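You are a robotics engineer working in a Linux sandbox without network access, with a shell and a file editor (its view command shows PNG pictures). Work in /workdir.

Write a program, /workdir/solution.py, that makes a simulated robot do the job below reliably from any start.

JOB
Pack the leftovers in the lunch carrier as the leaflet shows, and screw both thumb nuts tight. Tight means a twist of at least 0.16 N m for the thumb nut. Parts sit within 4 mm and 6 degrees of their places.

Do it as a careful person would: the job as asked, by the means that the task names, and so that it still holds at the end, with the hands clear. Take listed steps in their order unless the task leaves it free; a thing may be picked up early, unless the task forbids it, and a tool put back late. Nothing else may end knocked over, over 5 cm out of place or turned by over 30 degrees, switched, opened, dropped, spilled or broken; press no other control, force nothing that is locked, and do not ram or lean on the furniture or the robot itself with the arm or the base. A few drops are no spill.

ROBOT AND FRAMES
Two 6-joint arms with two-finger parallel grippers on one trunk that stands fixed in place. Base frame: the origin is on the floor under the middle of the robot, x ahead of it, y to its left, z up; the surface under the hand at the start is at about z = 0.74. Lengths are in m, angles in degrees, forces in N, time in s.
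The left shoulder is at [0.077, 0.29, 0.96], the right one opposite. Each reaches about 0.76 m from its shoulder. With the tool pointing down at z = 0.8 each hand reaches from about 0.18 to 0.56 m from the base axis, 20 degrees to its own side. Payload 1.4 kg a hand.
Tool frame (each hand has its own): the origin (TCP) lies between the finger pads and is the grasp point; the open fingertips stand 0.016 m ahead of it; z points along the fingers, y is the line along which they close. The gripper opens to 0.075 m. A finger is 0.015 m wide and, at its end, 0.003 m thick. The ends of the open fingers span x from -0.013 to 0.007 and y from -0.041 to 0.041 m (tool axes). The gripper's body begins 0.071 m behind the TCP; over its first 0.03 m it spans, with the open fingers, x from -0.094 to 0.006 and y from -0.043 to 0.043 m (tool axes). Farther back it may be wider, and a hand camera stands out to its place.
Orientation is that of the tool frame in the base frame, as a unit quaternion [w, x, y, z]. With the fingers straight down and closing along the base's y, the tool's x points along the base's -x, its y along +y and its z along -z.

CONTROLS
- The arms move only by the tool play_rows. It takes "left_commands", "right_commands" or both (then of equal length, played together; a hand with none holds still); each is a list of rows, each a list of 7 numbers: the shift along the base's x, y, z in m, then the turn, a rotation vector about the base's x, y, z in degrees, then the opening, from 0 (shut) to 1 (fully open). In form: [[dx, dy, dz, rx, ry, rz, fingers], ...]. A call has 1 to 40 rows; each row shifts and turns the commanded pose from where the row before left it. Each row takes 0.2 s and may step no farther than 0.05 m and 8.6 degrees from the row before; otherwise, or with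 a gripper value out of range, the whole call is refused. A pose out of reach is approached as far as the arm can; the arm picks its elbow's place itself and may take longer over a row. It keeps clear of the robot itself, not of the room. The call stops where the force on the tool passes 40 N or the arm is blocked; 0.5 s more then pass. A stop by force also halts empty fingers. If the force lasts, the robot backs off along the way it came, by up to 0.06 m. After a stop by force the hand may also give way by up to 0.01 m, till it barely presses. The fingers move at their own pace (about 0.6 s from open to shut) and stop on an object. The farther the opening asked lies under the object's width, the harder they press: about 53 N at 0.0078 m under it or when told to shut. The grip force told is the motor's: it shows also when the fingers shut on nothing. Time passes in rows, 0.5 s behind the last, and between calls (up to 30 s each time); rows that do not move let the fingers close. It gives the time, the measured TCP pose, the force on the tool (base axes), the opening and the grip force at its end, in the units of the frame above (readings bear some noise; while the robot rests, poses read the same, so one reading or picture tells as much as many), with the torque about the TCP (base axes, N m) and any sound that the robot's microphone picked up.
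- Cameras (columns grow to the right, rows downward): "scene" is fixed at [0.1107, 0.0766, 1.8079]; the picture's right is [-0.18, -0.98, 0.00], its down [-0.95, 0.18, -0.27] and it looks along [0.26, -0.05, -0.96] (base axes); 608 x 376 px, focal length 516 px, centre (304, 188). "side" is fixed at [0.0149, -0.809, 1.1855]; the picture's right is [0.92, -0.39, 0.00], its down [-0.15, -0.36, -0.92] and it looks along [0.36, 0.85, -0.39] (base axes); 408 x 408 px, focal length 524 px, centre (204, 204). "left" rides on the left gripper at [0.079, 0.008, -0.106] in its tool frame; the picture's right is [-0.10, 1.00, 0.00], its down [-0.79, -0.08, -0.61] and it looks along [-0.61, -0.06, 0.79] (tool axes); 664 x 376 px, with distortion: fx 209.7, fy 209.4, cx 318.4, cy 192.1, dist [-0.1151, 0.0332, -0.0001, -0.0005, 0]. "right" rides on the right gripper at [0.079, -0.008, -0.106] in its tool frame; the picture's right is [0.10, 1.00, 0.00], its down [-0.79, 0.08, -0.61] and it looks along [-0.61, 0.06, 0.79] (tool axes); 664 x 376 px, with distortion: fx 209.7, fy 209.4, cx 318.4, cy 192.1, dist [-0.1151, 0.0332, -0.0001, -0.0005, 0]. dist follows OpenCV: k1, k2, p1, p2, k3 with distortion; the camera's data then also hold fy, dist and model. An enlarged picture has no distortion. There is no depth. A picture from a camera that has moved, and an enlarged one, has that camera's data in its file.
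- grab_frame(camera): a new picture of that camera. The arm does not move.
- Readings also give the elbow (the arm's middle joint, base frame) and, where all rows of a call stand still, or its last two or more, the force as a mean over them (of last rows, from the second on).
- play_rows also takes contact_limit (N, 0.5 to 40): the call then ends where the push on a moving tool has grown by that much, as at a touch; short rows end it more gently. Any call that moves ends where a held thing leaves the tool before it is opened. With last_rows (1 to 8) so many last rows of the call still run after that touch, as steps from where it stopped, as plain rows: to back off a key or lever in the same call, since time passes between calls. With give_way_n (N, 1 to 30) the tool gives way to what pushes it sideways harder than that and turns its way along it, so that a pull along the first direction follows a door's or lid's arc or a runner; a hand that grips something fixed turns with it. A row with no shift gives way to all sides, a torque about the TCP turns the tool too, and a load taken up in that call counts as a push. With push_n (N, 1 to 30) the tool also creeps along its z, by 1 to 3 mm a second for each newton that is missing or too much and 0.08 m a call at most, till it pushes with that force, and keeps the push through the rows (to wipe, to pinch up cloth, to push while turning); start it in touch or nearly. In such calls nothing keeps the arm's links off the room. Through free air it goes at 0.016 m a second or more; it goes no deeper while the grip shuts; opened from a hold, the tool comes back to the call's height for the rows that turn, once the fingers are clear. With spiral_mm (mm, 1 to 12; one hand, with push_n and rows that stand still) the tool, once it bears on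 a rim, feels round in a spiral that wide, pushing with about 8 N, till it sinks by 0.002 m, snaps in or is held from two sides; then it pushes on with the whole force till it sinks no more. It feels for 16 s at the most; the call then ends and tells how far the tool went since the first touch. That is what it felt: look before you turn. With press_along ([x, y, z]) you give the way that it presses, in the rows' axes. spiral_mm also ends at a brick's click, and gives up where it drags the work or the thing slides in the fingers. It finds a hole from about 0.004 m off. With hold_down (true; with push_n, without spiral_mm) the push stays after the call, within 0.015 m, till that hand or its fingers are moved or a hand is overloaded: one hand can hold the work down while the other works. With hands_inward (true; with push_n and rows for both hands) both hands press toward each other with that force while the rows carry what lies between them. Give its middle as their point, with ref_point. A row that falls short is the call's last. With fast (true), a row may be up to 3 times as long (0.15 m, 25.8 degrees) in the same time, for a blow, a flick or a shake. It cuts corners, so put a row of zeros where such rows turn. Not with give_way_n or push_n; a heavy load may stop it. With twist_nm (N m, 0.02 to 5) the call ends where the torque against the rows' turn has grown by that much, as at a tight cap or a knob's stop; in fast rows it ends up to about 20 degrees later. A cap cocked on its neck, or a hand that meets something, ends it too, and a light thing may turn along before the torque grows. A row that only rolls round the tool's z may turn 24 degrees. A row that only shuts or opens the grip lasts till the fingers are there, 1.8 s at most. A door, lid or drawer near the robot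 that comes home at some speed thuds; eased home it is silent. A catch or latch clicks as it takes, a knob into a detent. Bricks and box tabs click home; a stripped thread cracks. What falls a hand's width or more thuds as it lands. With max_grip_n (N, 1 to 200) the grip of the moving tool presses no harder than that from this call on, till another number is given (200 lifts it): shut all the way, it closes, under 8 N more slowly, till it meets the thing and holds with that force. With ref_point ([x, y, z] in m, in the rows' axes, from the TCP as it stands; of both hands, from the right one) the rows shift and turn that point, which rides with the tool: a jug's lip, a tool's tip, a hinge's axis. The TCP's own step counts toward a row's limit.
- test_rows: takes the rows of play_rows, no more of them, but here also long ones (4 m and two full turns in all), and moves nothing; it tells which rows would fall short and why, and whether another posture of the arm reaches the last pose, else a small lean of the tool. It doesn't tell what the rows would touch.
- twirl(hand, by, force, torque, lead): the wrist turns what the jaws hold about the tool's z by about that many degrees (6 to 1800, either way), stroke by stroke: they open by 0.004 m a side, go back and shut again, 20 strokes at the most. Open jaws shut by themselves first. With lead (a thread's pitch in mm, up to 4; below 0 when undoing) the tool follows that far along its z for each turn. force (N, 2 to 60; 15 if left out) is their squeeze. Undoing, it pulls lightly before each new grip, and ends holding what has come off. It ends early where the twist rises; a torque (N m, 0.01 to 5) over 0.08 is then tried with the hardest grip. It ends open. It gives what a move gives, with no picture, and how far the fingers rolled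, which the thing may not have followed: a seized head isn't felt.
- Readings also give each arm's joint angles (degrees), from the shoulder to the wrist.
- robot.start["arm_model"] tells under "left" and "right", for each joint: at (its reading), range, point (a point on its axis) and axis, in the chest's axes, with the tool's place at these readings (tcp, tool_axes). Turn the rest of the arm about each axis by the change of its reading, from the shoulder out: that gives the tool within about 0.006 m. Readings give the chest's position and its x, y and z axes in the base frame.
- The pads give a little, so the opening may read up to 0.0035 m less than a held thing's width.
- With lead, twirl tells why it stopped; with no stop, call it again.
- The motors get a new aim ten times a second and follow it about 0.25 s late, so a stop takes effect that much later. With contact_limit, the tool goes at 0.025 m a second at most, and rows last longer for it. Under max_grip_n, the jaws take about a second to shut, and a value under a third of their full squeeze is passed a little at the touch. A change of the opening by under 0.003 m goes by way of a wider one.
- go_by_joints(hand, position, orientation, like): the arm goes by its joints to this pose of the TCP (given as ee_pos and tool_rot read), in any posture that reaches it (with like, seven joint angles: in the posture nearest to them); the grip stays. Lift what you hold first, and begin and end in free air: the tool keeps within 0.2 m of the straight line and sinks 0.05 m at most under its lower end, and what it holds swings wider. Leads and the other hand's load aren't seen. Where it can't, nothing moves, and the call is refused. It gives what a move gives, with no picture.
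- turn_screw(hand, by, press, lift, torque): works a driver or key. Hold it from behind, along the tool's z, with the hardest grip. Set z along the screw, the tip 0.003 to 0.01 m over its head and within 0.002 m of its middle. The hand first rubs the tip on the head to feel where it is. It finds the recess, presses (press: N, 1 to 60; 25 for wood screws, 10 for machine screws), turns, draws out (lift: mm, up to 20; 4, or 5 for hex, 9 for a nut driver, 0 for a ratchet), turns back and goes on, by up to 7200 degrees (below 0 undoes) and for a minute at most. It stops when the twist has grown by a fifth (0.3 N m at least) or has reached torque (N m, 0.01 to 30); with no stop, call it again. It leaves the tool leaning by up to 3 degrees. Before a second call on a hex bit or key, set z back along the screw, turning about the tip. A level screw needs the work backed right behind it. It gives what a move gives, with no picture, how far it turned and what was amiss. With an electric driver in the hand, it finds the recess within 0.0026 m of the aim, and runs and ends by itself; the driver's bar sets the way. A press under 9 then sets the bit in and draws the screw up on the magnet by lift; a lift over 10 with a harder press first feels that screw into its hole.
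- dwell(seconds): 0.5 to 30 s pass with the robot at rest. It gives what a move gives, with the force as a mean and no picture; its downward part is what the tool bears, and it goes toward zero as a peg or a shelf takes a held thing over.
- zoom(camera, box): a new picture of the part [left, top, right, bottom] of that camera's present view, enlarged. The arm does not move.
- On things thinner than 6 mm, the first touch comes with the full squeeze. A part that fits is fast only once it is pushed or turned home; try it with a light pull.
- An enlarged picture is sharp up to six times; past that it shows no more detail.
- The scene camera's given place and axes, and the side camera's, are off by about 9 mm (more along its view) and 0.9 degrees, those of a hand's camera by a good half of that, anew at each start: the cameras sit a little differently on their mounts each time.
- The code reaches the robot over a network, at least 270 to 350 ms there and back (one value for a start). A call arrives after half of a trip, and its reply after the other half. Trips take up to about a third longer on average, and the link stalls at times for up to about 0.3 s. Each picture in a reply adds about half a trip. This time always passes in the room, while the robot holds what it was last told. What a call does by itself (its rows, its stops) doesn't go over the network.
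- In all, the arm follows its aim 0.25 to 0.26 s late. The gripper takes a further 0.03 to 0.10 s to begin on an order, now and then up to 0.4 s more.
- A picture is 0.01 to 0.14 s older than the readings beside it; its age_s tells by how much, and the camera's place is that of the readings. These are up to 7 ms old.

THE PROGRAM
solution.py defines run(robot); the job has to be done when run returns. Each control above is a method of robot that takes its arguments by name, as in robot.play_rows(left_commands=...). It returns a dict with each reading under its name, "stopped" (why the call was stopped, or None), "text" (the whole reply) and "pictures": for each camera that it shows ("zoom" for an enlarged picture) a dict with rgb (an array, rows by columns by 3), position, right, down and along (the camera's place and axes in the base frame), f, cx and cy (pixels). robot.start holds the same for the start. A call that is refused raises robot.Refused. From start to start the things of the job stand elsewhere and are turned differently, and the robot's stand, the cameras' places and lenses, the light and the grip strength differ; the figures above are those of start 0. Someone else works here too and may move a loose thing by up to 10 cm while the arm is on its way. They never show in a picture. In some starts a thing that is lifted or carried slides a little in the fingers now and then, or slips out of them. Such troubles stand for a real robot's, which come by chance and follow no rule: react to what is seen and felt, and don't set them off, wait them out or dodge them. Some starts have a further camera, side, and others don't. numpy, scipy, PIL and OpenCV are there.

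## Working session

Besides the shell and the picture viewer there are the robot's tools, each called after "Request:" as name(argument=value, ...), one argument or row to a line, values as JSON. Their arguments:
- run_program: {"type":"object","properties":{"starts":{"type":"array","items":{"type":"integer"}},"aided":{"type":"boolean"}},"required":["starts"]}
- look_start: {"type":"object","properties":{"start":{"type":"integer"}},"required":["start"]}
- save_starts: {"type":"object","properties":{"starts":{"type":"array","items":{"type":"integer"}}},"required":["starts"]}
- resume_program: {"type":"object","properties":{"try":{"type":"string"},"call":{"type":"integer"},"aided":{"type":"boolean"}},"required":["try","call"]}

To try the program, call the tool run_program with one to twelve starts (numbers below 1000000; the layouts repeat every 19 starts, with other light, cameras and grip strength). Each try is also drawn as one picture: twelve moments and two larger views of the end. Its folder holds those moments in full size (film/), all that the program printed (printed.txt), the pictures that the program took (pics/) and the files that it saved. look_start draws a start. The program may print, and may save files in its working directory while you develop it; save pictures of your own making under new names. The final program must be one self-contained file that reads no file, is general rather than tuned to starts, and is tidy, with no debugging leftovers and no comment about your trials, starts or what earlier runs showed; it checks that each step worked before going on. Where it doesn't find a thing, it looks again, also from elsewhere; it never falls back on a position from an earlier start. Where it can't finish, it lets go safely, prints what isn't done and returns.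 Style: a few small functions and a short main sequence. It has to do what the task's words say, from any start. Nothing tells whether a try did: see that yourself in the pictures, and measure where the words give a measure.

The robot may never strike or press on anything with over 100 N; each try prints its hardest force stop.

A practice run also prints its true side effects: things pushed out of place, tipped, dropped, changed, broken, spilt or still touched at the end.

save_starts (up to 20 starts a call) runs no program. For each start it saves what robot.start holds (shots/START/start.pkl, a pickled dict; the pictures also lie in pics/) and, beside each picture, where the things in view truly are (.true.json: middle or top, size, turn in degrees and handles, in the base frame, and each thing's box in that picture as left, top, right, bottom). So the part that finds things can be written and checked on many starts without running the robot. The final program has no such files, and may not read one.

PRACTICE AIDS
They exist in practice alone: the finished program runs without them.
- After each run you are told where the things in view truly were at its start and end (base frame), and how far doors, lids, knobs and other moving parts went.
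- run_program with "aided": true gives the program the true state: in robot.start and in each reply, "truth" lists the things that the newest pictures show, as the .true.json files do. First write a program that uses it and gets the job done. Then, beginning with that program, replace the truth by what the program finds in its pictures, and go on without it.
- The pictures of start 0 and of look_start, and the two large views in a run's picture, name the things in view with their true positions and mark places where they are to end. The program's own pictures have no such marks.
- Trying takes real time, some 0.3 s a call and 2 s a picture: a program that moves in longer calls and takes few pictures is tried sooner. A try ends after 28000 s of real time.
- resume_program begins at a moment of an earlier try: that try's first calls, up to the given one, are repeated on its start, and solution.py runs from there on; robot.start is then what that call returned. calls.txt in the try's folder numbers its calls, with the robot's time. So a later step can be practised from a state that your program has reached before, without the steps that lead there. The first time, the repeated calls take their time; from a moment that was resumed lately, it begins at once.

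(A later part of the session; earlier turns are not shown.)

```bash
cd /workdir; cat runs/018_start14/notes.txt | head -150; echo; grep -c . tmp/moves.txt; grep -n '!!\|no room' tmp/moves.txt | head -30
```

```text
screw right 30
  8 1222s at grip   err   0.9  -0.6   0.0 r  0.1  0.0  0.2 m 69 85 68 | z 0.890 t 0 xy [ -1 -60] y 21 est 0.8883 t 0.3 w 37.7
9 fwd  -0.5  1.9 -0.8 hd 0.3 w 23.5 Tz 0.09 | 0.890 -68 fr [0.464, -0.011] -91 cov 0 
11 fwd   0.2  2.0  0.6 hd 0.4 w 23.5 Tz 0.07 | 0.890 -157 fr [0.464, -0.011] -91 cov 0 
13 fwd  -0.8  1.6 -0.3 hd 0.4 w 23.6 Tz 0.14 | 0.889 113 fr [0.464, -0.011] -91 cov 0 
15 fwd  -0.4  1.9  0.1 hd 0.6 w 23.3 Tz 0.18 | 0.889 23 fr [0.464, -0.011] -91 cov 0 
 17 1280s play 0.1  m 81 68 | z 0.889 t 0 xy [ -1 -60] y 23 est 0.8880 t 0.3 w 38.6
18 fwd  -0.2  2.0  0.6 hd 88.0 w 23.5 Tz 0.06 | 0.889 23 fr [0.464, -0.011] -91 cov 0 STOP
19 c 1.5 0.19 -1.0  3.1  0.8 hd 86.6 w 23.5 Tz 0.34 | 0.889 21 fr [0.464, -0.011] -91 cov 0 
20 c 3.0 0.40 -1.4  3.3  0.7 hd 85.7 w 23.5 Tz 0.55 | 0.889 21 fr [0.464, -0.011] -91 cov 0 
 22 1292s end 0.3   m 82 68 | z 0.889 t 0 xy [ -2 -60] y 21 est 0.8882 t 0.4 w 37.5
screw left 30
 31 1322s at grip   err  -1.0   0.6  -0.4 r  0.0  0.0 -0.0 m 57 57 57 | z 0.889 t 0 xy [ 1 60] y -173 est 0.8882 t 0.4 w 38.3
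32 fwd   2.5 -0.4  1.2 hd -59.2 w 23.2 Tz -0.02 | 0.889 143 fr [0.464, -0.011] -92 cov 0 STOP
33 c 1.5 0.03  2.7 -0.1  1.4 hd -59.5 w 23.2 Tz 0.18 | 0.889 143 fr [0.464, -0.011] -92 cov 0 
34 c 3.0 0.06  2.6 -0.2  1.5 hd -60.6 w 23.2 Tz 0.21 | 0.889 142 fr [0.464, -0.011] -92 cov 0 
35 c 4.5 0.10  2.6 -0.1  1.3 hd -62.1 w 23.2 Tz 0.25 | 0.889 141 fr [0.464, -0.011] -92 cov 0 
36 c 6.0 0.09  2.5 -0.3  1.3 hd -63.7 w 23.2 Tz 0.24 | 0.889 139 fr [0.464, -0.011] -92 cov 0 
37 c 7.5 0.07  2.5 -0.1  1.4 hd -64.9 w 23.2 Tz 0.22 | 0.889 138 fr [0.464, -0.011] -92 cov 0 
38 c 9.0 0.09  2.5 -0.3  1.3 hd -66.9 w 23.2 Tz 0.24 | 0.889 136 fr [0.464, -0.011] -92 cov 0 
40 fwd  -1.6  0.9  3.2 hd -2.0 w 24.7 Tz -0.07 | 0.889 134 fr [0.464, -0.011] -92 cov 0 STOP
41 c 1.5 0.01 -0.9  1.5  3.8 hd -2.6 w 24.7 Tz 0.16 | 0.889 133 fr [0.464, -0.011] -92 cov 0 
42 c 3.0 0.07 -1.0  1.7  3.7 hd -3.8 w 24.7 Tz 0.22 | 0.889 132 fr [0.464, -0.011] -92 cov 0 
43 c 4.5 0.05 -0.9  1.6  3.7 hd -5.0 w 24.7 Tz 0.20 | 0.889 131 fr [0.464, -0.011] -92 cov 0 
44 c 6.0 0.09 -1.0  1.7  3.7 hd -6.7 w 24.7 Tz 0.24 | 0.889 130 fr [0.464, -0.011] -92 cov 0 
45 c 7.5 0.09 -1.0  1.9  3.7 hd -8.5 w 24.7 Tz 0.24 | 0.889 128 fr [0.464, -0.011] -92 cov 0 
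46 c 9.0 0.09 -0.9  1.9  3.6 hd -9.9 w 24.7 Tz 0.24 | 0.889 127 fr [0.464, -0.011] -92 cov 0 
48 fwd   1.1  0.8  2.8 hd -1.9 w 24.6 Tz -0.01 | 0.889 124 fr [0.464, -0.011] -92 cov 0 STOP
49 c 1.5 0.07  1.5  1.4  3.2 hd -2.7 w 24.6 Tz 0.22 | 0.889 123 fr [0.464, -0.011] -92 cov 0 
50 c 3.0 0.08  1.3  1.4  2.9 hd -4.2 w 24.6 Tz 0.23 | 0.889 122 fr [0.464, -0.011] -92 cov 0 
51 c 4.5 0.07  1.5  1.6  3.1 hd -5.3 w 24.6 Tz 0.22 | 0.889 121 fr [0.464, -0.011] -92 cov 0 
52 c 6.0 0.08  1.2  1.6  2.8 hd -6.5 w 24.6 Tz 0.23 | 0.889 120 fr [0.464, -0.011] -92 cov 0 
53 c 7.5 0.13  1.3  1.5  2.9 hd -8.1 w 24.6 Tz 0.28 | 0.889 118 fr [0.464, -0.011] -92 cov 0 
54 c 9.0 0.13  1.6  1.7  3.3 hd -9.8 w 24.6 Tz 0.28 | 0.889 117 fr [0.464, -0.011] -92 cov 0 
56 fwd  -0.1  0.5  0.8 hd -1.6 w 23.4 Tz -0.11 | 0.889 112 fr [0.464, -0.011] -92 cov 0 STOP
57 c 1.5 0.09  0.9  1.6  1.1 hd -2.4 w 23.4 Tz 0.24 | 0.889 111 fr [0.464, -0.011] -92 cov 0 
58 c 3.0 0.11  0.7  1.7  1.0 hd -3.8 w 23.4 Tz 0.26 | 0.889 110 fr [0.464, -0.011] -92 cov 0 
59 c 4.5 0.14  0.9  1.5  1.3 hd -5.3 w 23.4 Tz 0.29 | 0.889 109 fr [0.464, -0.011] -92 cov 0 
60 c 6.0 0.15  0.6  1.8  1.2 hd -6.9 w 23.4 Tz 0.30 | 0.889 107 fr [0.464, -0.011] -92 cov 0 
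61 c 7.5 0.10  0.8  1.9  1.3 hd -8.4 w 23.4 Tz 0.25 | 0.889 106 fr [0.464, -0.011] -92 cov 0 
62 c 9.0 0.13  0.9  2.1  1.2 hd -10.0 w 23.4 Tz 0.28 | 0.889 104 fr [0.464, -0.01] -92 cov 0 
 64 1418s play -0.6 m 80 60 | z 0.889 t 0 xy [ 2 59] y 104 est 0.8882 t 0.9 w 38.4
65 fwd   0.4  2.0 -1.0 hd -7.6 w 23.5 Tz -0.01 | 0.889 104 fr [0.464, -0.01] -92 cov 0 STOP
66 c 1.5 0.03  0.7  2.5 -0.7 hd -8.3 w 23.5 Tz 0.18 | 0.889 104 fr [0.464, -0.01] -92 cov 0 
67 c 3.0 0.10  0.6  2.6 -1.0 hd -9.3 w 23.5 Tz 0.25 | 0.889 103 fr [0.464, -0.01] -92 cov 0 
68 c 4.5 0.14  0.6  2.5 -0.6 hd -10.6 w 23.5 Tz 0.29 | 0.889 102 fr [0.464, -0.01] -92 cov 0 
69 c 6.0 0.18  0.9  2.6 -0.8 hd -12.1 w 23.5 Tz 0.33 | 0.889 101 fr [0.464, -0.01] -92 cov 0 
70 c 7.5 0.16  0.8  2.8 -0.6 hd -13.5 w 23.5 Tz 0.31 | 0.889 99 fr [0.464, -0.01] -92 cov 0 
71 c 9.0 0.13  1.0  2.7 -0.5 hd -15.2 w 23.5 Tz 0.28 | 0.889 98 fr [0.464, -0.01] -92 cov 0 
73 fwd   0.0  2.5  0.1 hd -13.3 w 23.3 Tz -0.06 | 0.889 98 fr [0.464, -0.01] -92 cov 0 STOP
74 c 1.5 0.08  0.4  3.0  0.5 hd -14.2 w 23.3 Tz 0.23 | 0.889 98 fr [0.464, -0.01] -92 cov 0 
75 c 3.0 0.14  0.4  2.6  0.5 hd -15.2 w 23.3 Tz 0.29 | 0.889 97 fr [0.464, -0.01] -92 cov 0 
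76 c 4.5 0.13  0.6  2.9  0.5 hd -16.6 w 23.3 Tz 0.28 | 0.889 96 fr [0.464, -0.01] -92 cov 0 
77 c 6.0 0.16  0.5  3.2  0.1 hd -18.1 w 23.3 Tz 0.31 | 0.889 94 fr [0.464, -0.01] -92 cov 0 
78 c 7.5 0.15  0.6  3.0  0.6 hd -19.3 w 23.3 Tz 0.30 | 0.889 93 fr [0.464, -0.01] -92 cov 0 
79 c 9.0 0.13  0.6  3.3  0.3 hd -20.8 w 23.3 Tz 0.28 | 0.889 92 fr [0.464, -0.01] -92 cov 0 
81 fwd  -0.5  2.3  0.1 hd -20.4 w 23.5 Tz -0.08 | 0.889 92 fr [0.464, -0.01] -92 cov 0 STOP
82 c 1.5 0.09  0.1  3.3  0.5 hd -21.3 w 23.5 Tz 0.24 | 0.889 91 fr [0.464, -0.01] -92 cov 0 
83 c 3.0 0.19  0.0  3.4  0.4 hd -22.1 w 23.5 Tz 0.34 | 0.889 90 fr [0.464, -0.01] -93 cov 0 
84 c 4.5 0.16 -0.0  3.4  0.4 hd -23.6 w 23.5 Tz 0.31 | 0.889 89 fr [0.464, -0.01] -93 cov 0 
85 c 6.0 0.17 -0.1  3.5  0.3 hd -25.2 w 23.5 Tz 0.32 | 0.889 88 fr [0.464, -0.01] -93 cov 0 
86 c 7.5 0.19  0.2  3.6  0.3 hd -26.6 w 23.5 Tz 0.34 | 0.889 86 fr [0.464, -0.01] -93 cov 0 
87 c 9.0 0.17  0.3  3.8  0.3 hd -28.0 w 23.5 Tz 0.32 | 0.889 85 fr [0.464, -0.01] -93 cov 0 
89 fwd   1.2  1.5 -0.3 hd -2.2 w 25.0 Tz -0.06 | 0.889 85 fr [0.464, -0.01] -93 cov 0 STOP
90 c 1.5 0.08  1.8  2.4 -0.2 hd -3.1 w 25.2 Tz 0.23 | 0.889 85 fr [0.464, -0.01] -93 cov 0 
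91 c 3.0 0.06  1.6  2.1 -0.1 hd -4.4 w 25.2 Tz 0.21 | 0.889 84 fr [0.464, -0.01] -93 cov 0 
92 c 4.5 0.12  1.4  2.5 -0.3 hd -5.9 w 25.2 Tz 0.27 | 0.889 84 fr [0.464, -0.01] -93 cov 0 
93 c 6.0 0.07  1.2  2.4 -0.3 hd -7.3 w 25.2 Tz 0.22 | 0.889 84 fr [0.464, -0.01] -93 cov 0 
94 c 7.5 0.13  1.2  2.4 -0.2 hd -8.7 w 25.2 Tz 0.28 | 0.889 84 fr [0.464, -0.01] -93 cov 0 
95 c 9.0 0.01  1.1  2.7 -0.4 hd -10.5 w 24.7 Tz 0.16 | 0.889 83 fr [0.464, -0.01] -93 cov 0 
 97 1512s play -0.7 m 83 58 59 | z 0.889 t 0 xy [ 3 60] y 83 est 0.8881 t 1.2 w 38.1
98 fwd   0.7  1.3 -0.4 hd -1.9 w 24.9 Tz -0.07 | 0.889 83 fr [0.464, -0.01] -93 cov 0 STOP
99 c 1.5 0.12  1.3  2.6 -0.4 hd -2.6 w 24.9 Tz 0.27 | 0.889 83 fr [0.464, -0.01] -93 cov 0 
100 c 3.0 0.15  1.5  2.4 -0.2 hd -3.8 w 24.9 Tz 0.30 | 0.889 82 fr [0.464, -0.01] -93 cov 0 
101 c 4.5 0.15  1.8  2.2 -0.3 hd -5.2 w 24.9 Tz 0.30 | 0.889 82 fr [0.464, -0.01] -93 cov 0 
102 c 6.0 0.14  2.0  2.7 -0.5 hd -6.7 w 24.9 Tz 0.29 | 0.889 81 fr [0.464, -0.01] -93 cov 0 
103 c 7.5 0.13  2.2  2.5 -0.5 hd -8.3 w 24.9 Tz 0.28 | 0.889 81 fr [0.464, -0.01] -93 cov 0 
104 c 9.0 0.16  2.4  2.5 -0.3 hd -9.8 w 24.9 Tz 0.31 | 0.889 80 fr [0.464, -0.01] -93 cov 0 
106 fwd   2.1  1.5 -0.0 hd -3.5 w 24.9 Tz -0.07 | 0.888 80 fr [0.464, -0.01] -93 cov 0 STOP
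107 c 1.5 0.11  2.7  2.3  0.3 hd -4.3 w 24.9 Tz 0.26 | 0.888 79 fr [0.464, -0.01] -93 cov 0 
108 c 3.0 0.16  2.8  2.4  0.2 hd -5.3 w 24.9 Tz 0.31 | 0.888 78 fr [0.464, -0.01] -93 cov 0 
109 c 4.5 0.12  2.7  2.2  0.5 hd -7.0 w 24.9 Tz 0.27 | 0.888 77 fr [0.464, -0.01] -93 cov 0 
110 c 6.0 0.16  3.0  2.2  0.7 hd -8.5 w 24.9 Tz 0.31 | 0.888 75 fr [0.464, -0.01] -93 cov 0 
111 c 7.5 0.15  2.8  2.1  0.4 hd -9.9 w 24.9 Tz 0.30 | 0.888 74 fr [0.464, -0.01] -93 cov 0 
112 c 9.0 0.16  2.9  2.3  0.4 hd -11.4 w 24.9 Tz 0.31 | 0.888 73 fr [0.464, -0.01] -93 cov 0 
114 fwd   1.0  2.4  1.2 hd -1.6 w 23.6 Tz 0.04 | 0.888 70 fr [0.464, -0.01] -93 cov 0 STOP
115 c 1.5 0.27  0.9  2.4  1.1 hd -2.6 w 23.6 Tz 0.42 | 0.888 69 fr [0.464, -0.01] -93 cov 0 
117 1565s end -0.7  m 80 59 60 | z 0.888 t 0 xy [ 3 60] y 69 est 0.8881 t 1.4 w 37.9
screw right 30
127 1599s at grip   err  -0.4   0.0  -0.5 r  0.2  0.0 -0.0 m 68 83 68 | z 0.889 t 0 xy [ -4 -60] y 21 est 0.8880 t 0.4 w 37.5
128 fwd   0.0 -1.6  1.2 hd 87.9 w 23.3 Tz -0.03 | 0.889 20 fr [0.464, -0.01] -93 cov 0 STOP
129 c 1.5 0.11 -1.4 -1.3  1.5 hd 85.9 w 23.4 Tz 0.26 | 0.889 19 fr [0.463, -0.01] -94 cov 0 
130 c 3.0 0.32 -1.9 -1.4  1.4 hd 85.3 w 23.4 Tz 0.47 | 0.889 19 fr [0.463, -0.011] -94 cov 0 
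132 1611s end 0.2   m 80 63 | z 0.889 t 0 xy [ -4 -59] y 19 est 0.8880 t 0.4 w 38.3
screw left 30
140 1640s at grip   err   0.5   0.2   0.7 r -0.2 -0.0  0.1 m 60 83 60 | z 0.888 t 0 xy [ 5 60] y 68 est 0.8879 t 1.3 w 37.9
141 fwd  -0.1  0.9 -0.9 hd -2.7 w 23.8 Tz 0.11 | 0.888 68 fr [0.463, -0.011] -94 cov 0 STOP
142 c 1.5 0.15  0.3  1.3 -0.9 hd -2.8 w 23.8 Tz 0.30 | 0.888 68 fr [0.463, -0.011] -94 cov 0 
143 c 3.0 0.36  0.3  1.3 -0.6 hd -3.5 w 23.8 Tz 0.51 | 0.888 68 fr [0.463, -0.011] -94 cov 0 
145 1650s end -0.9  m 81 59 59 | z 0.888 t 0 xy [ 5 60] y 68 est 0.8878 t 1.4 w 37.7
153 1669s at grip   err   1.5   0.1   0.8 r -0.0  0.2  0.1 m 62 59 60 | z 0.888 t 0 xy [ 5 60] y 68 est 0.8877 t 1.2 w 37.7
155 c 2.0 -0.5  0.4 -1.4 hd -3.2 w 23.7 Tz 0.42 | 0.888 68 fr [0.463, -0.011] -94 cov 0 
    
156 c 4.0  0.0  0.6 -1.1 hd -4.1 w 23.7 Tz 0.62 | 0.888 67 fr [0.463, -0.01] -95 cov 0 
    
157 c 6.0  0.6  0.6 -1.0 hd -6.2 w 23.7 Tz 0.58 | 0.888 65 fr [0.461, -0.01] -97 cov 0 
    
158 c 8.0  1.7  0.7 -0.5 hd -7.9 w 23.7 Tz 0.67 | 0.888 63 fr [0.461, -0.009] -99 cov 0 
    
159 c10.0  2.0  0.9 -0.9 hd -9.5 w 23.7 Tz 0.68 | 0.888 62 fr [0.46, -0.009] -100 cov 0 
    
160 c12.0  2.9  0.7 -0.9 hd -11.4 w 23.3 Tz 0.66 | 0.888 60 fr [0.459, -0.009] -102 cov 0 
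    
161 c14.0  3.7  0.8 -1.1 hd -13.3 w 23.3 Tz 0.69 | 0.888 58 fr [0.457, -0.009] -104 cov 0 
    
162 c16.0  4.4 -0.1 -0.8 hd -15.7 w 23.3 Tz 0.63 | 0.888 56 fr [0.456, -0.009] -106 cov 0 
    
163 c18.0  5.6 -1.8 -0.8 hd -18.4 w 23.3 Tz 0.49 | 0.889 53 fr [0.454, -0.01] -109 cov 0 
    
164 c20.0  6.5 -4.3 -0.5 hd -21.3 w 23.6 Tz 0.42 | 0.889 50 fr [0.452, -0.012] -112 cov 0 
    
165 c22.0  7.3 -6.8 -0.8 hd -23.9 w 23.6 Tz 0.39 | 0.889 47 fr [0.45, -0.014] -115 cov 0 
    
166 c24.0  7.4 -8.7 -0.2 hd -25.9 w 23.6 Tz 0.38 | 0.889 45 fr [0.448, -0.015] -117 cov 1 
    
167 c26.0  7.2 -10.4 -0.2 hd -28.1 w 23.6 Tz 0.42 | 0.889 43 fr [0.446, -0.016] -120 cov 1 
    

76
52:13 c30 MOVED green tier [0.39 0.16] [red>0.38,-0.08 l10] r:r20/11,10 l:l30/10,8 !! no hand gets at the yellow tier 4s
```

```bash
cd /workdir/src; wc -l *.py; cat build.sh; cat a_geo.py b_see.py
```

```text
  165 a_geo.py
  209 b_see.py
  231 c_arm.py
  121 d_find.py
   76 e_plan.py
  331 f_job.py
   18 g_main.py
    1 x0.py
   13 x1.py
   16 x2.py
   22 x3.py
   42 x4.py
   16 x5.py
   80 z_dev.py
   11 z_resume.py
 1352 total
#!/bin/bash
cd /workdir/src; ./mk.sh a_geo.py b_see.py c_arm.py d_find.py e_plan.py f_job.py z_dev.py "${@:-g_main.py}"
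"""Packs a three-tier lunch carrier and screws its two thumb nuts tight."""
import copy
import itertools
from contextlib import suppress
from dataclasses import dataclass

import cv2
import numpy as np
from numpy.linalg import inv, norm
from scipy.ndimage import maximum_filter
from scipy.signal import fftconvolve
from scipy.spatial.transform import Rotation

DEG = np.pi / 180
TABLE = 0.74
ROD_X, ROD_TOP, ABOVE_RODS = 0.06, 0.163, 0.178


class Trouble(Exception):
    """A step did not work."""


# Poses are 4 x 4 matrices.

def pose(place=(0, 0, 0), turn=(0, 0, 0)):
    T = np.eye(4)
    T[:3, :3] = cv2.Rodrigues(np.array(turn, float))[0]
    T[:3, 3] = place
    return T


def turn_of(T):
    return Rotation.from_matrix(T[:3, :3]).as_rotvec()


def yaw_of(T):
    return np.arctan2(T[1, 0], T[0, 0])


def tilt_of(T):
    return np.arccos(min(T[2, 2], 1))


def spin(yaw):
    return pose(turn=[0, 0, yaw])


def raised(T, height):
    return pose([0, 0, height]) @ T


def apply(T, points):
    return np.asarray(points, float) @ T[:3, :3].T + T[:3, 3]


def adjoint(T):
    R = T[:3, :3]
    return np.block([[R, np.cross(T[:3, 3], R.T).T], [np.zeros((3, 3)), R]])


def box(xs, ys, zs):
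    return np.array(list(itertools.product(xs, ys, zs)))


def grip_at(place, heading, lean):
    """The tool pose with the fingertips at this place, pointing down and leaning toward the heading (degrees)."""
    return pose(place, [0, 0, heading * DEG]) @ pose(turn=[0, np.pi - lean * DEG, 0]) @ pose([0.001, 0, -0.009])


def spread(shift, turn):
    """Standard deviations of a pose, from millimetres and degrees."""
    return np.r_[np.ones(3) * shift / 1000, np.ones(3) * turn * DEG]


# The parts are made of cylinders, with the foot at z = 0 and the ears along x.

class Cylinder:
    def __init__(self, radius, low, high, at=pose(), rings=(), foot=True):
        self.radius, self.low, self.high, self.at = np.ones(2) * radius, low, high, at
        self.inverse = inv(at)
        circles = [(self.radius, high)] + [(self.radius, low)] * foot + [(np.ones(2) * r, high) for r in rings]
        self.circles = [self.circle(r, z) for r, z in circles]

    @staticmethod
    def circle(r, z):
        a = np.linspace(0, 2 * np.pi, int(14 + 1300 * r[0]), endpoint=False)
        return np.c_[r[0] * np.cos(a), r[1] * np.sin(a), z + 0 * a]

    def outline(self, eye):
        """Points of the edges as seen from the eye, and beside each a second one along its edge."""
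        points = list(self.circles)
        along = [np.roll(c, 1, 0) - np.roll(c, -1, 0) for c in points]
        x, y = apply(self.inverse, eye)[:2] / self.radius
        if np.hypot(x, y) > 1.02 and self.high - self.low > 0.009:
            for a in np.arctan2(y, x) + np.arccos(1 / np.hypot(x, y)) * np.array([-1, 1]):
                z = np.arange(self.low + 0.002, self.high - 0.001, 0.003)
                points.append(np.c_[np.tile(self.radius * [np.cos(a), np.sin(a)], (len(z), 1)), z])
                along.append(np.tile([0, 0, 0.003], (len(z), 1)))
        points = np.vstack(points)
        return apply(self.at, np.stack([points, points + 0.02 * np.vstack(along)], 1))

    def hides(self, points, eye, grow):
        p = apply(self.inverse, points)
        d = apply(self.inverse, eye) - p + 1e-9
        q, v = p[:, :2] / (self.radius + grow), d[:, :2] / (self.radius + grow)
        a, b = (v * v).sum(1), (q * v).sum(1)
        root = np.sqrt(np.maximum(b * b - a * ((q * q).sum(1) - 1), 0))
        t = np.sort([(self.low - grow - p[:, 2]) / d[:, 2], (self.high + grow - p[:, 2]) / d[:, 2]], axis=0)
        return np.maximum((-b - root) / a, t[0]).clip(0) < np.minimum((-b + root) / a, t[1]).clip(None, 1)

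    def distance(self, points):
        p = apply(self.inverse, points)
        side = (norm(p[:, :2] / self.radius, axis=1) - 1) * self.radius.min()
        end = np.maximum(p[:, 2] - self.high, self.low - p[:, 2])
        return np.where(end > 0, np.hypot(side.clip(0), end), side)


def pair(*size, x=ROD_X, **more):
    return [Cylinder(*size, pose([side * x, 0, 0]), **more) for side in (-1, 1)]


@dataclass(eq=False)
class Kind:
    name: str
    solids: list        # seen from above, a part is known by the top rim of the first one
    grips: list         # tool poses in the part's frame, the most wanted first
    opening: float      # of the fingers on their way to the part
    width: float        # of the fingers when they hold it
    mass: float
    hues: tuple = None
    round: bool = False


def tier(name, hues):
    solids = [Cylinder(0.048, 0.0007, 0.044, rings=[0.0458])] + pair(0.0087, 0.029, 0.035, rings=[0.0046])
    grips = [grip_at([0, y, 0.036], 0, lean) for lean in (20, 30, 10, 40) for y in (-0.047, 0.047)]
    return Kind(name, solids, grips, 0.022, 0.004, 0.3, hues)


RED, YELLOW, GREEN = tier('red tier', (-35, 22)), tier('yellow tier', (26, 75)), tier('green tier', (85, 175))
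FRAME = Kind('frame', [Cylinder((0.073, 0.056), 0, 0.0075)] + pair(0.0029, 0.008, 0.162, foot=False),
             [grip_at([-ROD_X, 0, 0.112], heading, lean) for lean in (20, 30) for heading in (80, -80, 60, -60)],
             0.045, 0.0056, 0.87)
LID = Kind('lid', [Cylinder(0.048, 0.012, 0.014, rings=[0.041]), Cylinder(0.044, 0, 0.012),
                   Cylinder(0.0085, 0.012, 0.0139, foot=False)],
           [grip_at([0, 0, 0.012], 0, lean) for lean in (10, 20, 30, 0, 40)], 0.04, 0.0164, 0.06, round=True)
COVER = Kind('cover', [Cylinder(0.048, 0, 0.0045), Cylinder(0.0074, -0.02, 0.02, pose([0, 0, 0.0363], [0, np.pi / 2, 0]))]
             + pair(0.0087, 0, 0.0055, rings=[0.0045]) + pair(0.0024, 0.0045, 0.034, x=0.023, foot=False),
             [grip_at([0, 0, 0.029], 0, lean) for lean in (10, 20, 30, 0, 40)], 0.04, 0.014, 0.1)
NUT = Kind('nut', [Cylinder(0.0127, 0.005, 0.016, rings=[0.0032])],
           [grip_at([0, 0, 0.0115], 0, lean) for lean in (0, 10, 20, 30, 40)], 0.038, 0.024, 0.03, (20, 65), round=True)

# Corners of a finger in the tool frame, y counted outward from its pad.
FINGER = np.array([[0.0066, 0, 0.0145], [0.0066, 0.0025, 0.0145], [0.0066, 0.0073, -0.0122],
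                   [0.0066, 0.0214, -0.0458], [-0.0057, 0, 0.0145], [-0.0353, 0.001, -0.02],
                   [-0.095, 0, -0.055], [0.0066, 0, -0.06], [0.0066, 0.027, -0.06], [-0.0057, 0.0025, 0.0145]])


def fingers(width):
    return [(FINGER + [0, width / 2, 0]) * [1, side, 1] for side in (-1, 1)]


def finger_outline(width):
    t = np.linspace(0.05, 0.95, 12)[:, None, None] + np.array([[0], [0.01]])
    return np.vstack([f[a] + t * (f[b] - f[a]) for f in fingers(width) for a, b in ((1, 2), (2, 3), (0, 4), (4, 5))])


# Seeing: one Kalman filter holds the poses of the parts and the errors of the arms and cameras.

def edge_field(image, blur):
    """Edges as complex numbers: the size is the contrast, the angle twice that of the gradient."""
    smooth = cv2.GaussianBlur(image, (0, 0), blur)
    g = (cv2.Sobel(smooth, -1, 1, 0) + 1j * cv2.Sobel(smooth, -1, 0, 1)) * (max(blur, 1) / 8)
    field = (g * g).sum(2)
    return (field / np.sqrt(np.abs(field) + 1e-9)).astype(np.complex64)


def soften(contrast):
    return contrast / (np.abs(contrast) + 0.04)


def sample(image, pixels):
    return cv2.remap(image, pixels.astype(np.float32), None, cv2.INTER_LINEAR)


class Picture:
    def __init__(self, data, camera):
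        self.rgb, self.camera = data['rgb'], camera
        self.size = np.array(self.rgb.shape[1::-1])
        self.focal = np.array([data['f'], data.get('fy', data['f'])])
        self.centre = np.array([data['cx'], data['cy']]) - 0.5
        self.lens = data.get('dist', (0, 0))
        self.log = np.log(self.rgb.astype(np.float32) + 25)
        self.clear = np.pad(np.ones(self.size[::-1] - 6, np.uint8), 3)
        edges = edge_field(self.log, 0.8)
        self.fields = {0: np.dstack([edges.real, edges.imag])}

    def project(self, points, view=None):
        p = apply(inv(self.camera.pose() if view is None else view), points)
        u = p[..., :2] / np.maximum(p[..., 2:], 1e-3)
        r = np.minimum((u * u).sum(-1, keepdims=True), 4)
        return u * (1 + self.lens[0] * r + self.lens[1] * r * r) * self.focal + self.centre

    def shows(self, pixels):
        x, y = np.moveaxis(np.clip(pixels, 0, self.size - 1).astype(int), -1, 0)
        return self.clear[y, x] > 0

    def contrast(self, pixels, normals, blur=0):
        """Strength of the edges across the normals (one for each row of pixels); with a blur, their share nearby."""
        if blur not in self.fields:
            self.fields[blur] = cv2.GaussianBlur(self.fields[0] / (norm(self.fields[0], axis=2)[..., None] + 0.04), (0, 0), blur)
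        field, twice = sample(self.fields[blur], pixels), (normals @ [1, 1j])[:, None] ** 2
        return field[..., 0] * twice.real + field[..., 1] * twice.imag

    def nearest_edges(self, pixels, normals, reach):
        """For each pixel the offset of the likeliest edge along its normal, and a weight."""
        steps = np.linspace(-2.5, 2.5, int(np.clip(10 * reach, 15, 61)) | 1) * reach
        e = self.contrast(pixels[:, None] + steps[:, None] * normals[:, None], normals).clip(0)
        before, here, after = e[:, :-2], e[:, 1:-1], e[:, 2:]
        bend = np.minimum(before - 2 * here + after, -1e-9)
        offsets = steps[1:-1] + (steps[1] - steps[0]) * np.clip((before - after) / bend / 2, -1, 1)
        weights = ((here >= before) & (here > after)) * soften(here) * np.exp(-0.5 * (offsets / reach) ** 2)
        return (offsets * weights ** 3).sum(1) / ((weights ** 3).sum(1) + 1e-12), weights.max(1)


class Node:
    """A pose on a parent's, with six errors in the filter."""

    def __init__(self, world, parent, local, doubt, kind=None):
        self.world, self.kind, self.solids = world, kind, kind.solids if kind else []
        self.slot = slice(len(world.x), len(world.x) + 6)
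        world.x, world.P = np.pad(world.x, (0, 6)), np.pad(world.P, (0, 6))
        self.attach(parent, local, doubt)

    def __str__(self):
        return self.kind.name

    def attach(self, parent, local, doubt):
        self.parent, self.local = parent, local
        self.forget(0, doubt)

    def forget(self, keep, doubt):
        """Keeps only a share of what is known about the errors, and adds new doubt."""
        self.world.x[self.slot] *= keep
        self.world.P[self.slot] *= keep
        self.world.P[:, self.slot] *= keep
        self.world.P[self.slot, self.slot] += np.diag(doubt ** 2)

    def offset(self):
        x = self.world.x[self.slot]
        return self.local @ pose(x[:3], x[3:])

    def pose(self):
        return self.parent.pose() @ self.offset() if self.parent else self.offset()

    def twists(self):
        return adjoint(self.pose())

    def jacobian(self):
        J = self.parent.jacobian() if self.parent else np.zeros((6, len(self.world.x)))
        J[:, self.slot] = self.twists()
        return J


class World:
    def __init__(self):
        self.x, self.P, self.bodies = np.zeros(0), np.zeros((0, 0)), []

    def visible(self, body, picture, among=None):
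        """The part of the body's outline that the picture shows, in the body's frame."""
        T, eye = body.pose(), picture.camera.pose()[:3, 3]
        edges = np.vstack([solid.outline(apply(inv(T), eye)) for solid in body.solids])
        edges = edges[picture.shows(picture.project(apply(T, edges[:, 0])))]
        for other in [body] + [b for b in (self.bodies if among is None else among) if b is not body]:
            grow, sink = (-0.0002, 0) if other is body else (0.0005, 0.004)
            back = inv(raised(other.pose(), -sink))
            for solid in other.solids:
                edges = edges[~solid.hides(apply(back @ T, edges[:, 0]), apply(back, eye), grow)]
        return edges

    def linearise(self, picture, outlines):
        """Pixels and normals of the outlines, how the errors move the pixels, and the pixels per metre."""
        view, sway, parts = picture.camera.pose(), picture.camera.jacobian(), []
        for body, edges in outlines.items():
            points = apply(body.pose(), edges)
            pixels, ahead = np.moveaxis(picture.project(points, view), 1, 0)
            normals = (ahead - pixels)[:, ::-1] * [1, -1] / (norm(ahead - pixels, axis=1)[:, None] + 1e-12)
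            slope = (picture.project(points[:, :1] + 1e-5 * np.eye(3), view) - pixels[:, None]).swapaxes(1, 2) / 1e-5
            J = np.dstack([slope, np.cross(points[:, :1], slope)]) @ (body.jacobian() - sway)
            parts.append((pixels, normals, J, norm(slope[:, 0], axis=1)))
        return [np.concatenate(column) for column in zip(*parts)]

    def guesses(self, picture, outlines, within, finest):
        """A few states that bring the outlines near edges, bred from random ones on ever sharper pictures."""
        pixels, normals, J, scale = self.linearise(picture, outlines)
        few = slice(None, None, len(pixels) // 150 + 1)
        pixels, normals, J = pixels[few], normals[few], J[few]
        root = np.linalg.cholesky(self.P + 1e-12 * np.eye(len(self.P)))
        sway = (J @ root).reshape(-1, len(root))
        squares, ways = (a[..., :-7:-1] for a in np.linalg.eigh(sway.T @ sway / len(pixels)))
        ways = root @ ways * np.minimum(within * np.median(scale) / np.sqrt(np.abs(squares) + 1e-12), 1)
        moves = J @ ways
        sizes = np.sqrt((moves ** 2).sum(1).mean(0)) + 1e-9
        random = np.random.default_rng(0)
        z = random.normal(0, 1.4, (1500, 6))
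        for blur in np.geomspace(max(sizes[0] / 2, 1.5 * finest), 1.5 * finest, 6):
            score = picture.contrast(pixels[:, None] + (moves @ z.T).swapaxes(1, 2), normals, np.ceil(blur)).mean(0)
            best = z[np.argsort(0.004 * (z * z).sum(1) * np.abs(score).max() - score)[:60]]
            z = best.repeat(12, 0) + random.normal(0, 1, (720, 6)) * np.minimum(0.8 * blur / sizes, 0.7)
        kept = [np.zeros(6)]
        for guess in best:
            if min(norm((guess - other) * sizes) for other in kept) > 2.5 * finest:
                kept.append(guess)
        return [self.x + ways @ guess for guess in kept[:4]]

    def refine(self, picture, outlines, prior, finest):
        """Draws the outlines onto the nearest edges; gives the match, the state and its covariance."""
        for reach in np.array([3, 3, 2.5, 2, 2, 1.5, 1.5, 1, 1, 1]) * finest:
            pixels, normals, J, _ = self.linearise(picture, outlines)
            J = (J * normals[..., None]).sum(1)
            offsets, weights = picture.nearest_edges(pixels, normals, reach)
            pull = J.T * (weights / reach) ** 2 / 4
            P = np.linalg.solve(np.eye(len(prior)) + self.P @ pull @ J, self.P)
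            self.x = prior + P @ pull @ (offsets + J @ (self.x - prior))
        near = pixels[:, None] + finest * np.array([[-0.5], [0], [0.5]]) * normals[:, None]
        match = soften(picture.contrast(near, normals).max(1)).mean()
        surprise = (self.x - prior) @ np.linalg.solve(self.P + 1e-12 * np.eye(len(P)), self.x - prior)
        return match - 0.002 * surprise, self.x, (P + P.T) / 2

    def fit(self, picture, outlines, least=0.3, within=0.02):
        """Fits the outlines to the picture, keeps the result if it matches well, and gives the match (0 to 1)."""
        if sum(map(len, outlines.values())) < 15:
            return 0
        prior, results = self.x, []
        finest = max(0.0003 * np.median(self.linearise(picture, outlines)[3]), 0.8)
        for self.x in self.guesses(picture, outlines, within, finest):
            results.append(self.refine(picture, outlines, prior, finest))
        match, x, P = max(results, key=lambda result: result[0])
        self.x, self.P = (x, P) if match >= least else (prior, self.P)
        return match

    def observe(self, picture, bodies, among=None, **options):
        return self.fit(picture, {body: self.visible(body, picture, among) for body in bodies}, **options)

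    def track(self, picture, bodies, doubts):
        """Whether the bodies are seen, when the first has moved a little or else somewhat more."""
        for doubt, least in zip(doubts, (0.6, 0.5)):
            bodies[0].forget(1, doubt)
            if self.observe(picture, bodies, least=least) >= least:
                return True
        return False


class Camera(Node):
    def __init__(self, world, robot, name, tool=None):
        data = robot.start['pictures'][name]
        view = pose(data['position'])
        view[:3, :3] = Rotation.from_matrix(np.c_[data['right'], data['down'], data['along']]).as_matrix()
        if tool:
            super().__init__(world, tool, inv(tool.pose()) @ view, spread(4, 0.4))
        else:
            super().__init__(world, None, view, spread([6, 6, 10], 0.6))
        self.robot, self.name, self.whole = robot, name, Picture(data, self)

    def shoot(self, points=None):
        """A new picture, enlarged to what it has to show."""
        if points is None:
            return Picture(self.robot.grab_frame(camera=self.name)['pictures'][self.name], self)
        size = self.whole.size
        pixels = np.clip(self.whole.project(points).reshape(-1, 2), 0, size)
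        half = size * np.clip((np.ptp(pixels, axis=0) / size).max() + 0.05, 0.25, 0.998) / 2
        middle = np.clip((pixels.min(0) + pixels.max(0)) / 2, half + 0.1, size - half - 0.1)
        box = np.r_[middle - half, middle + half].tolist()
        return Picture(self.robot.zoom(camera=self.name, box=box)['pictures']['zoom'], self)
```

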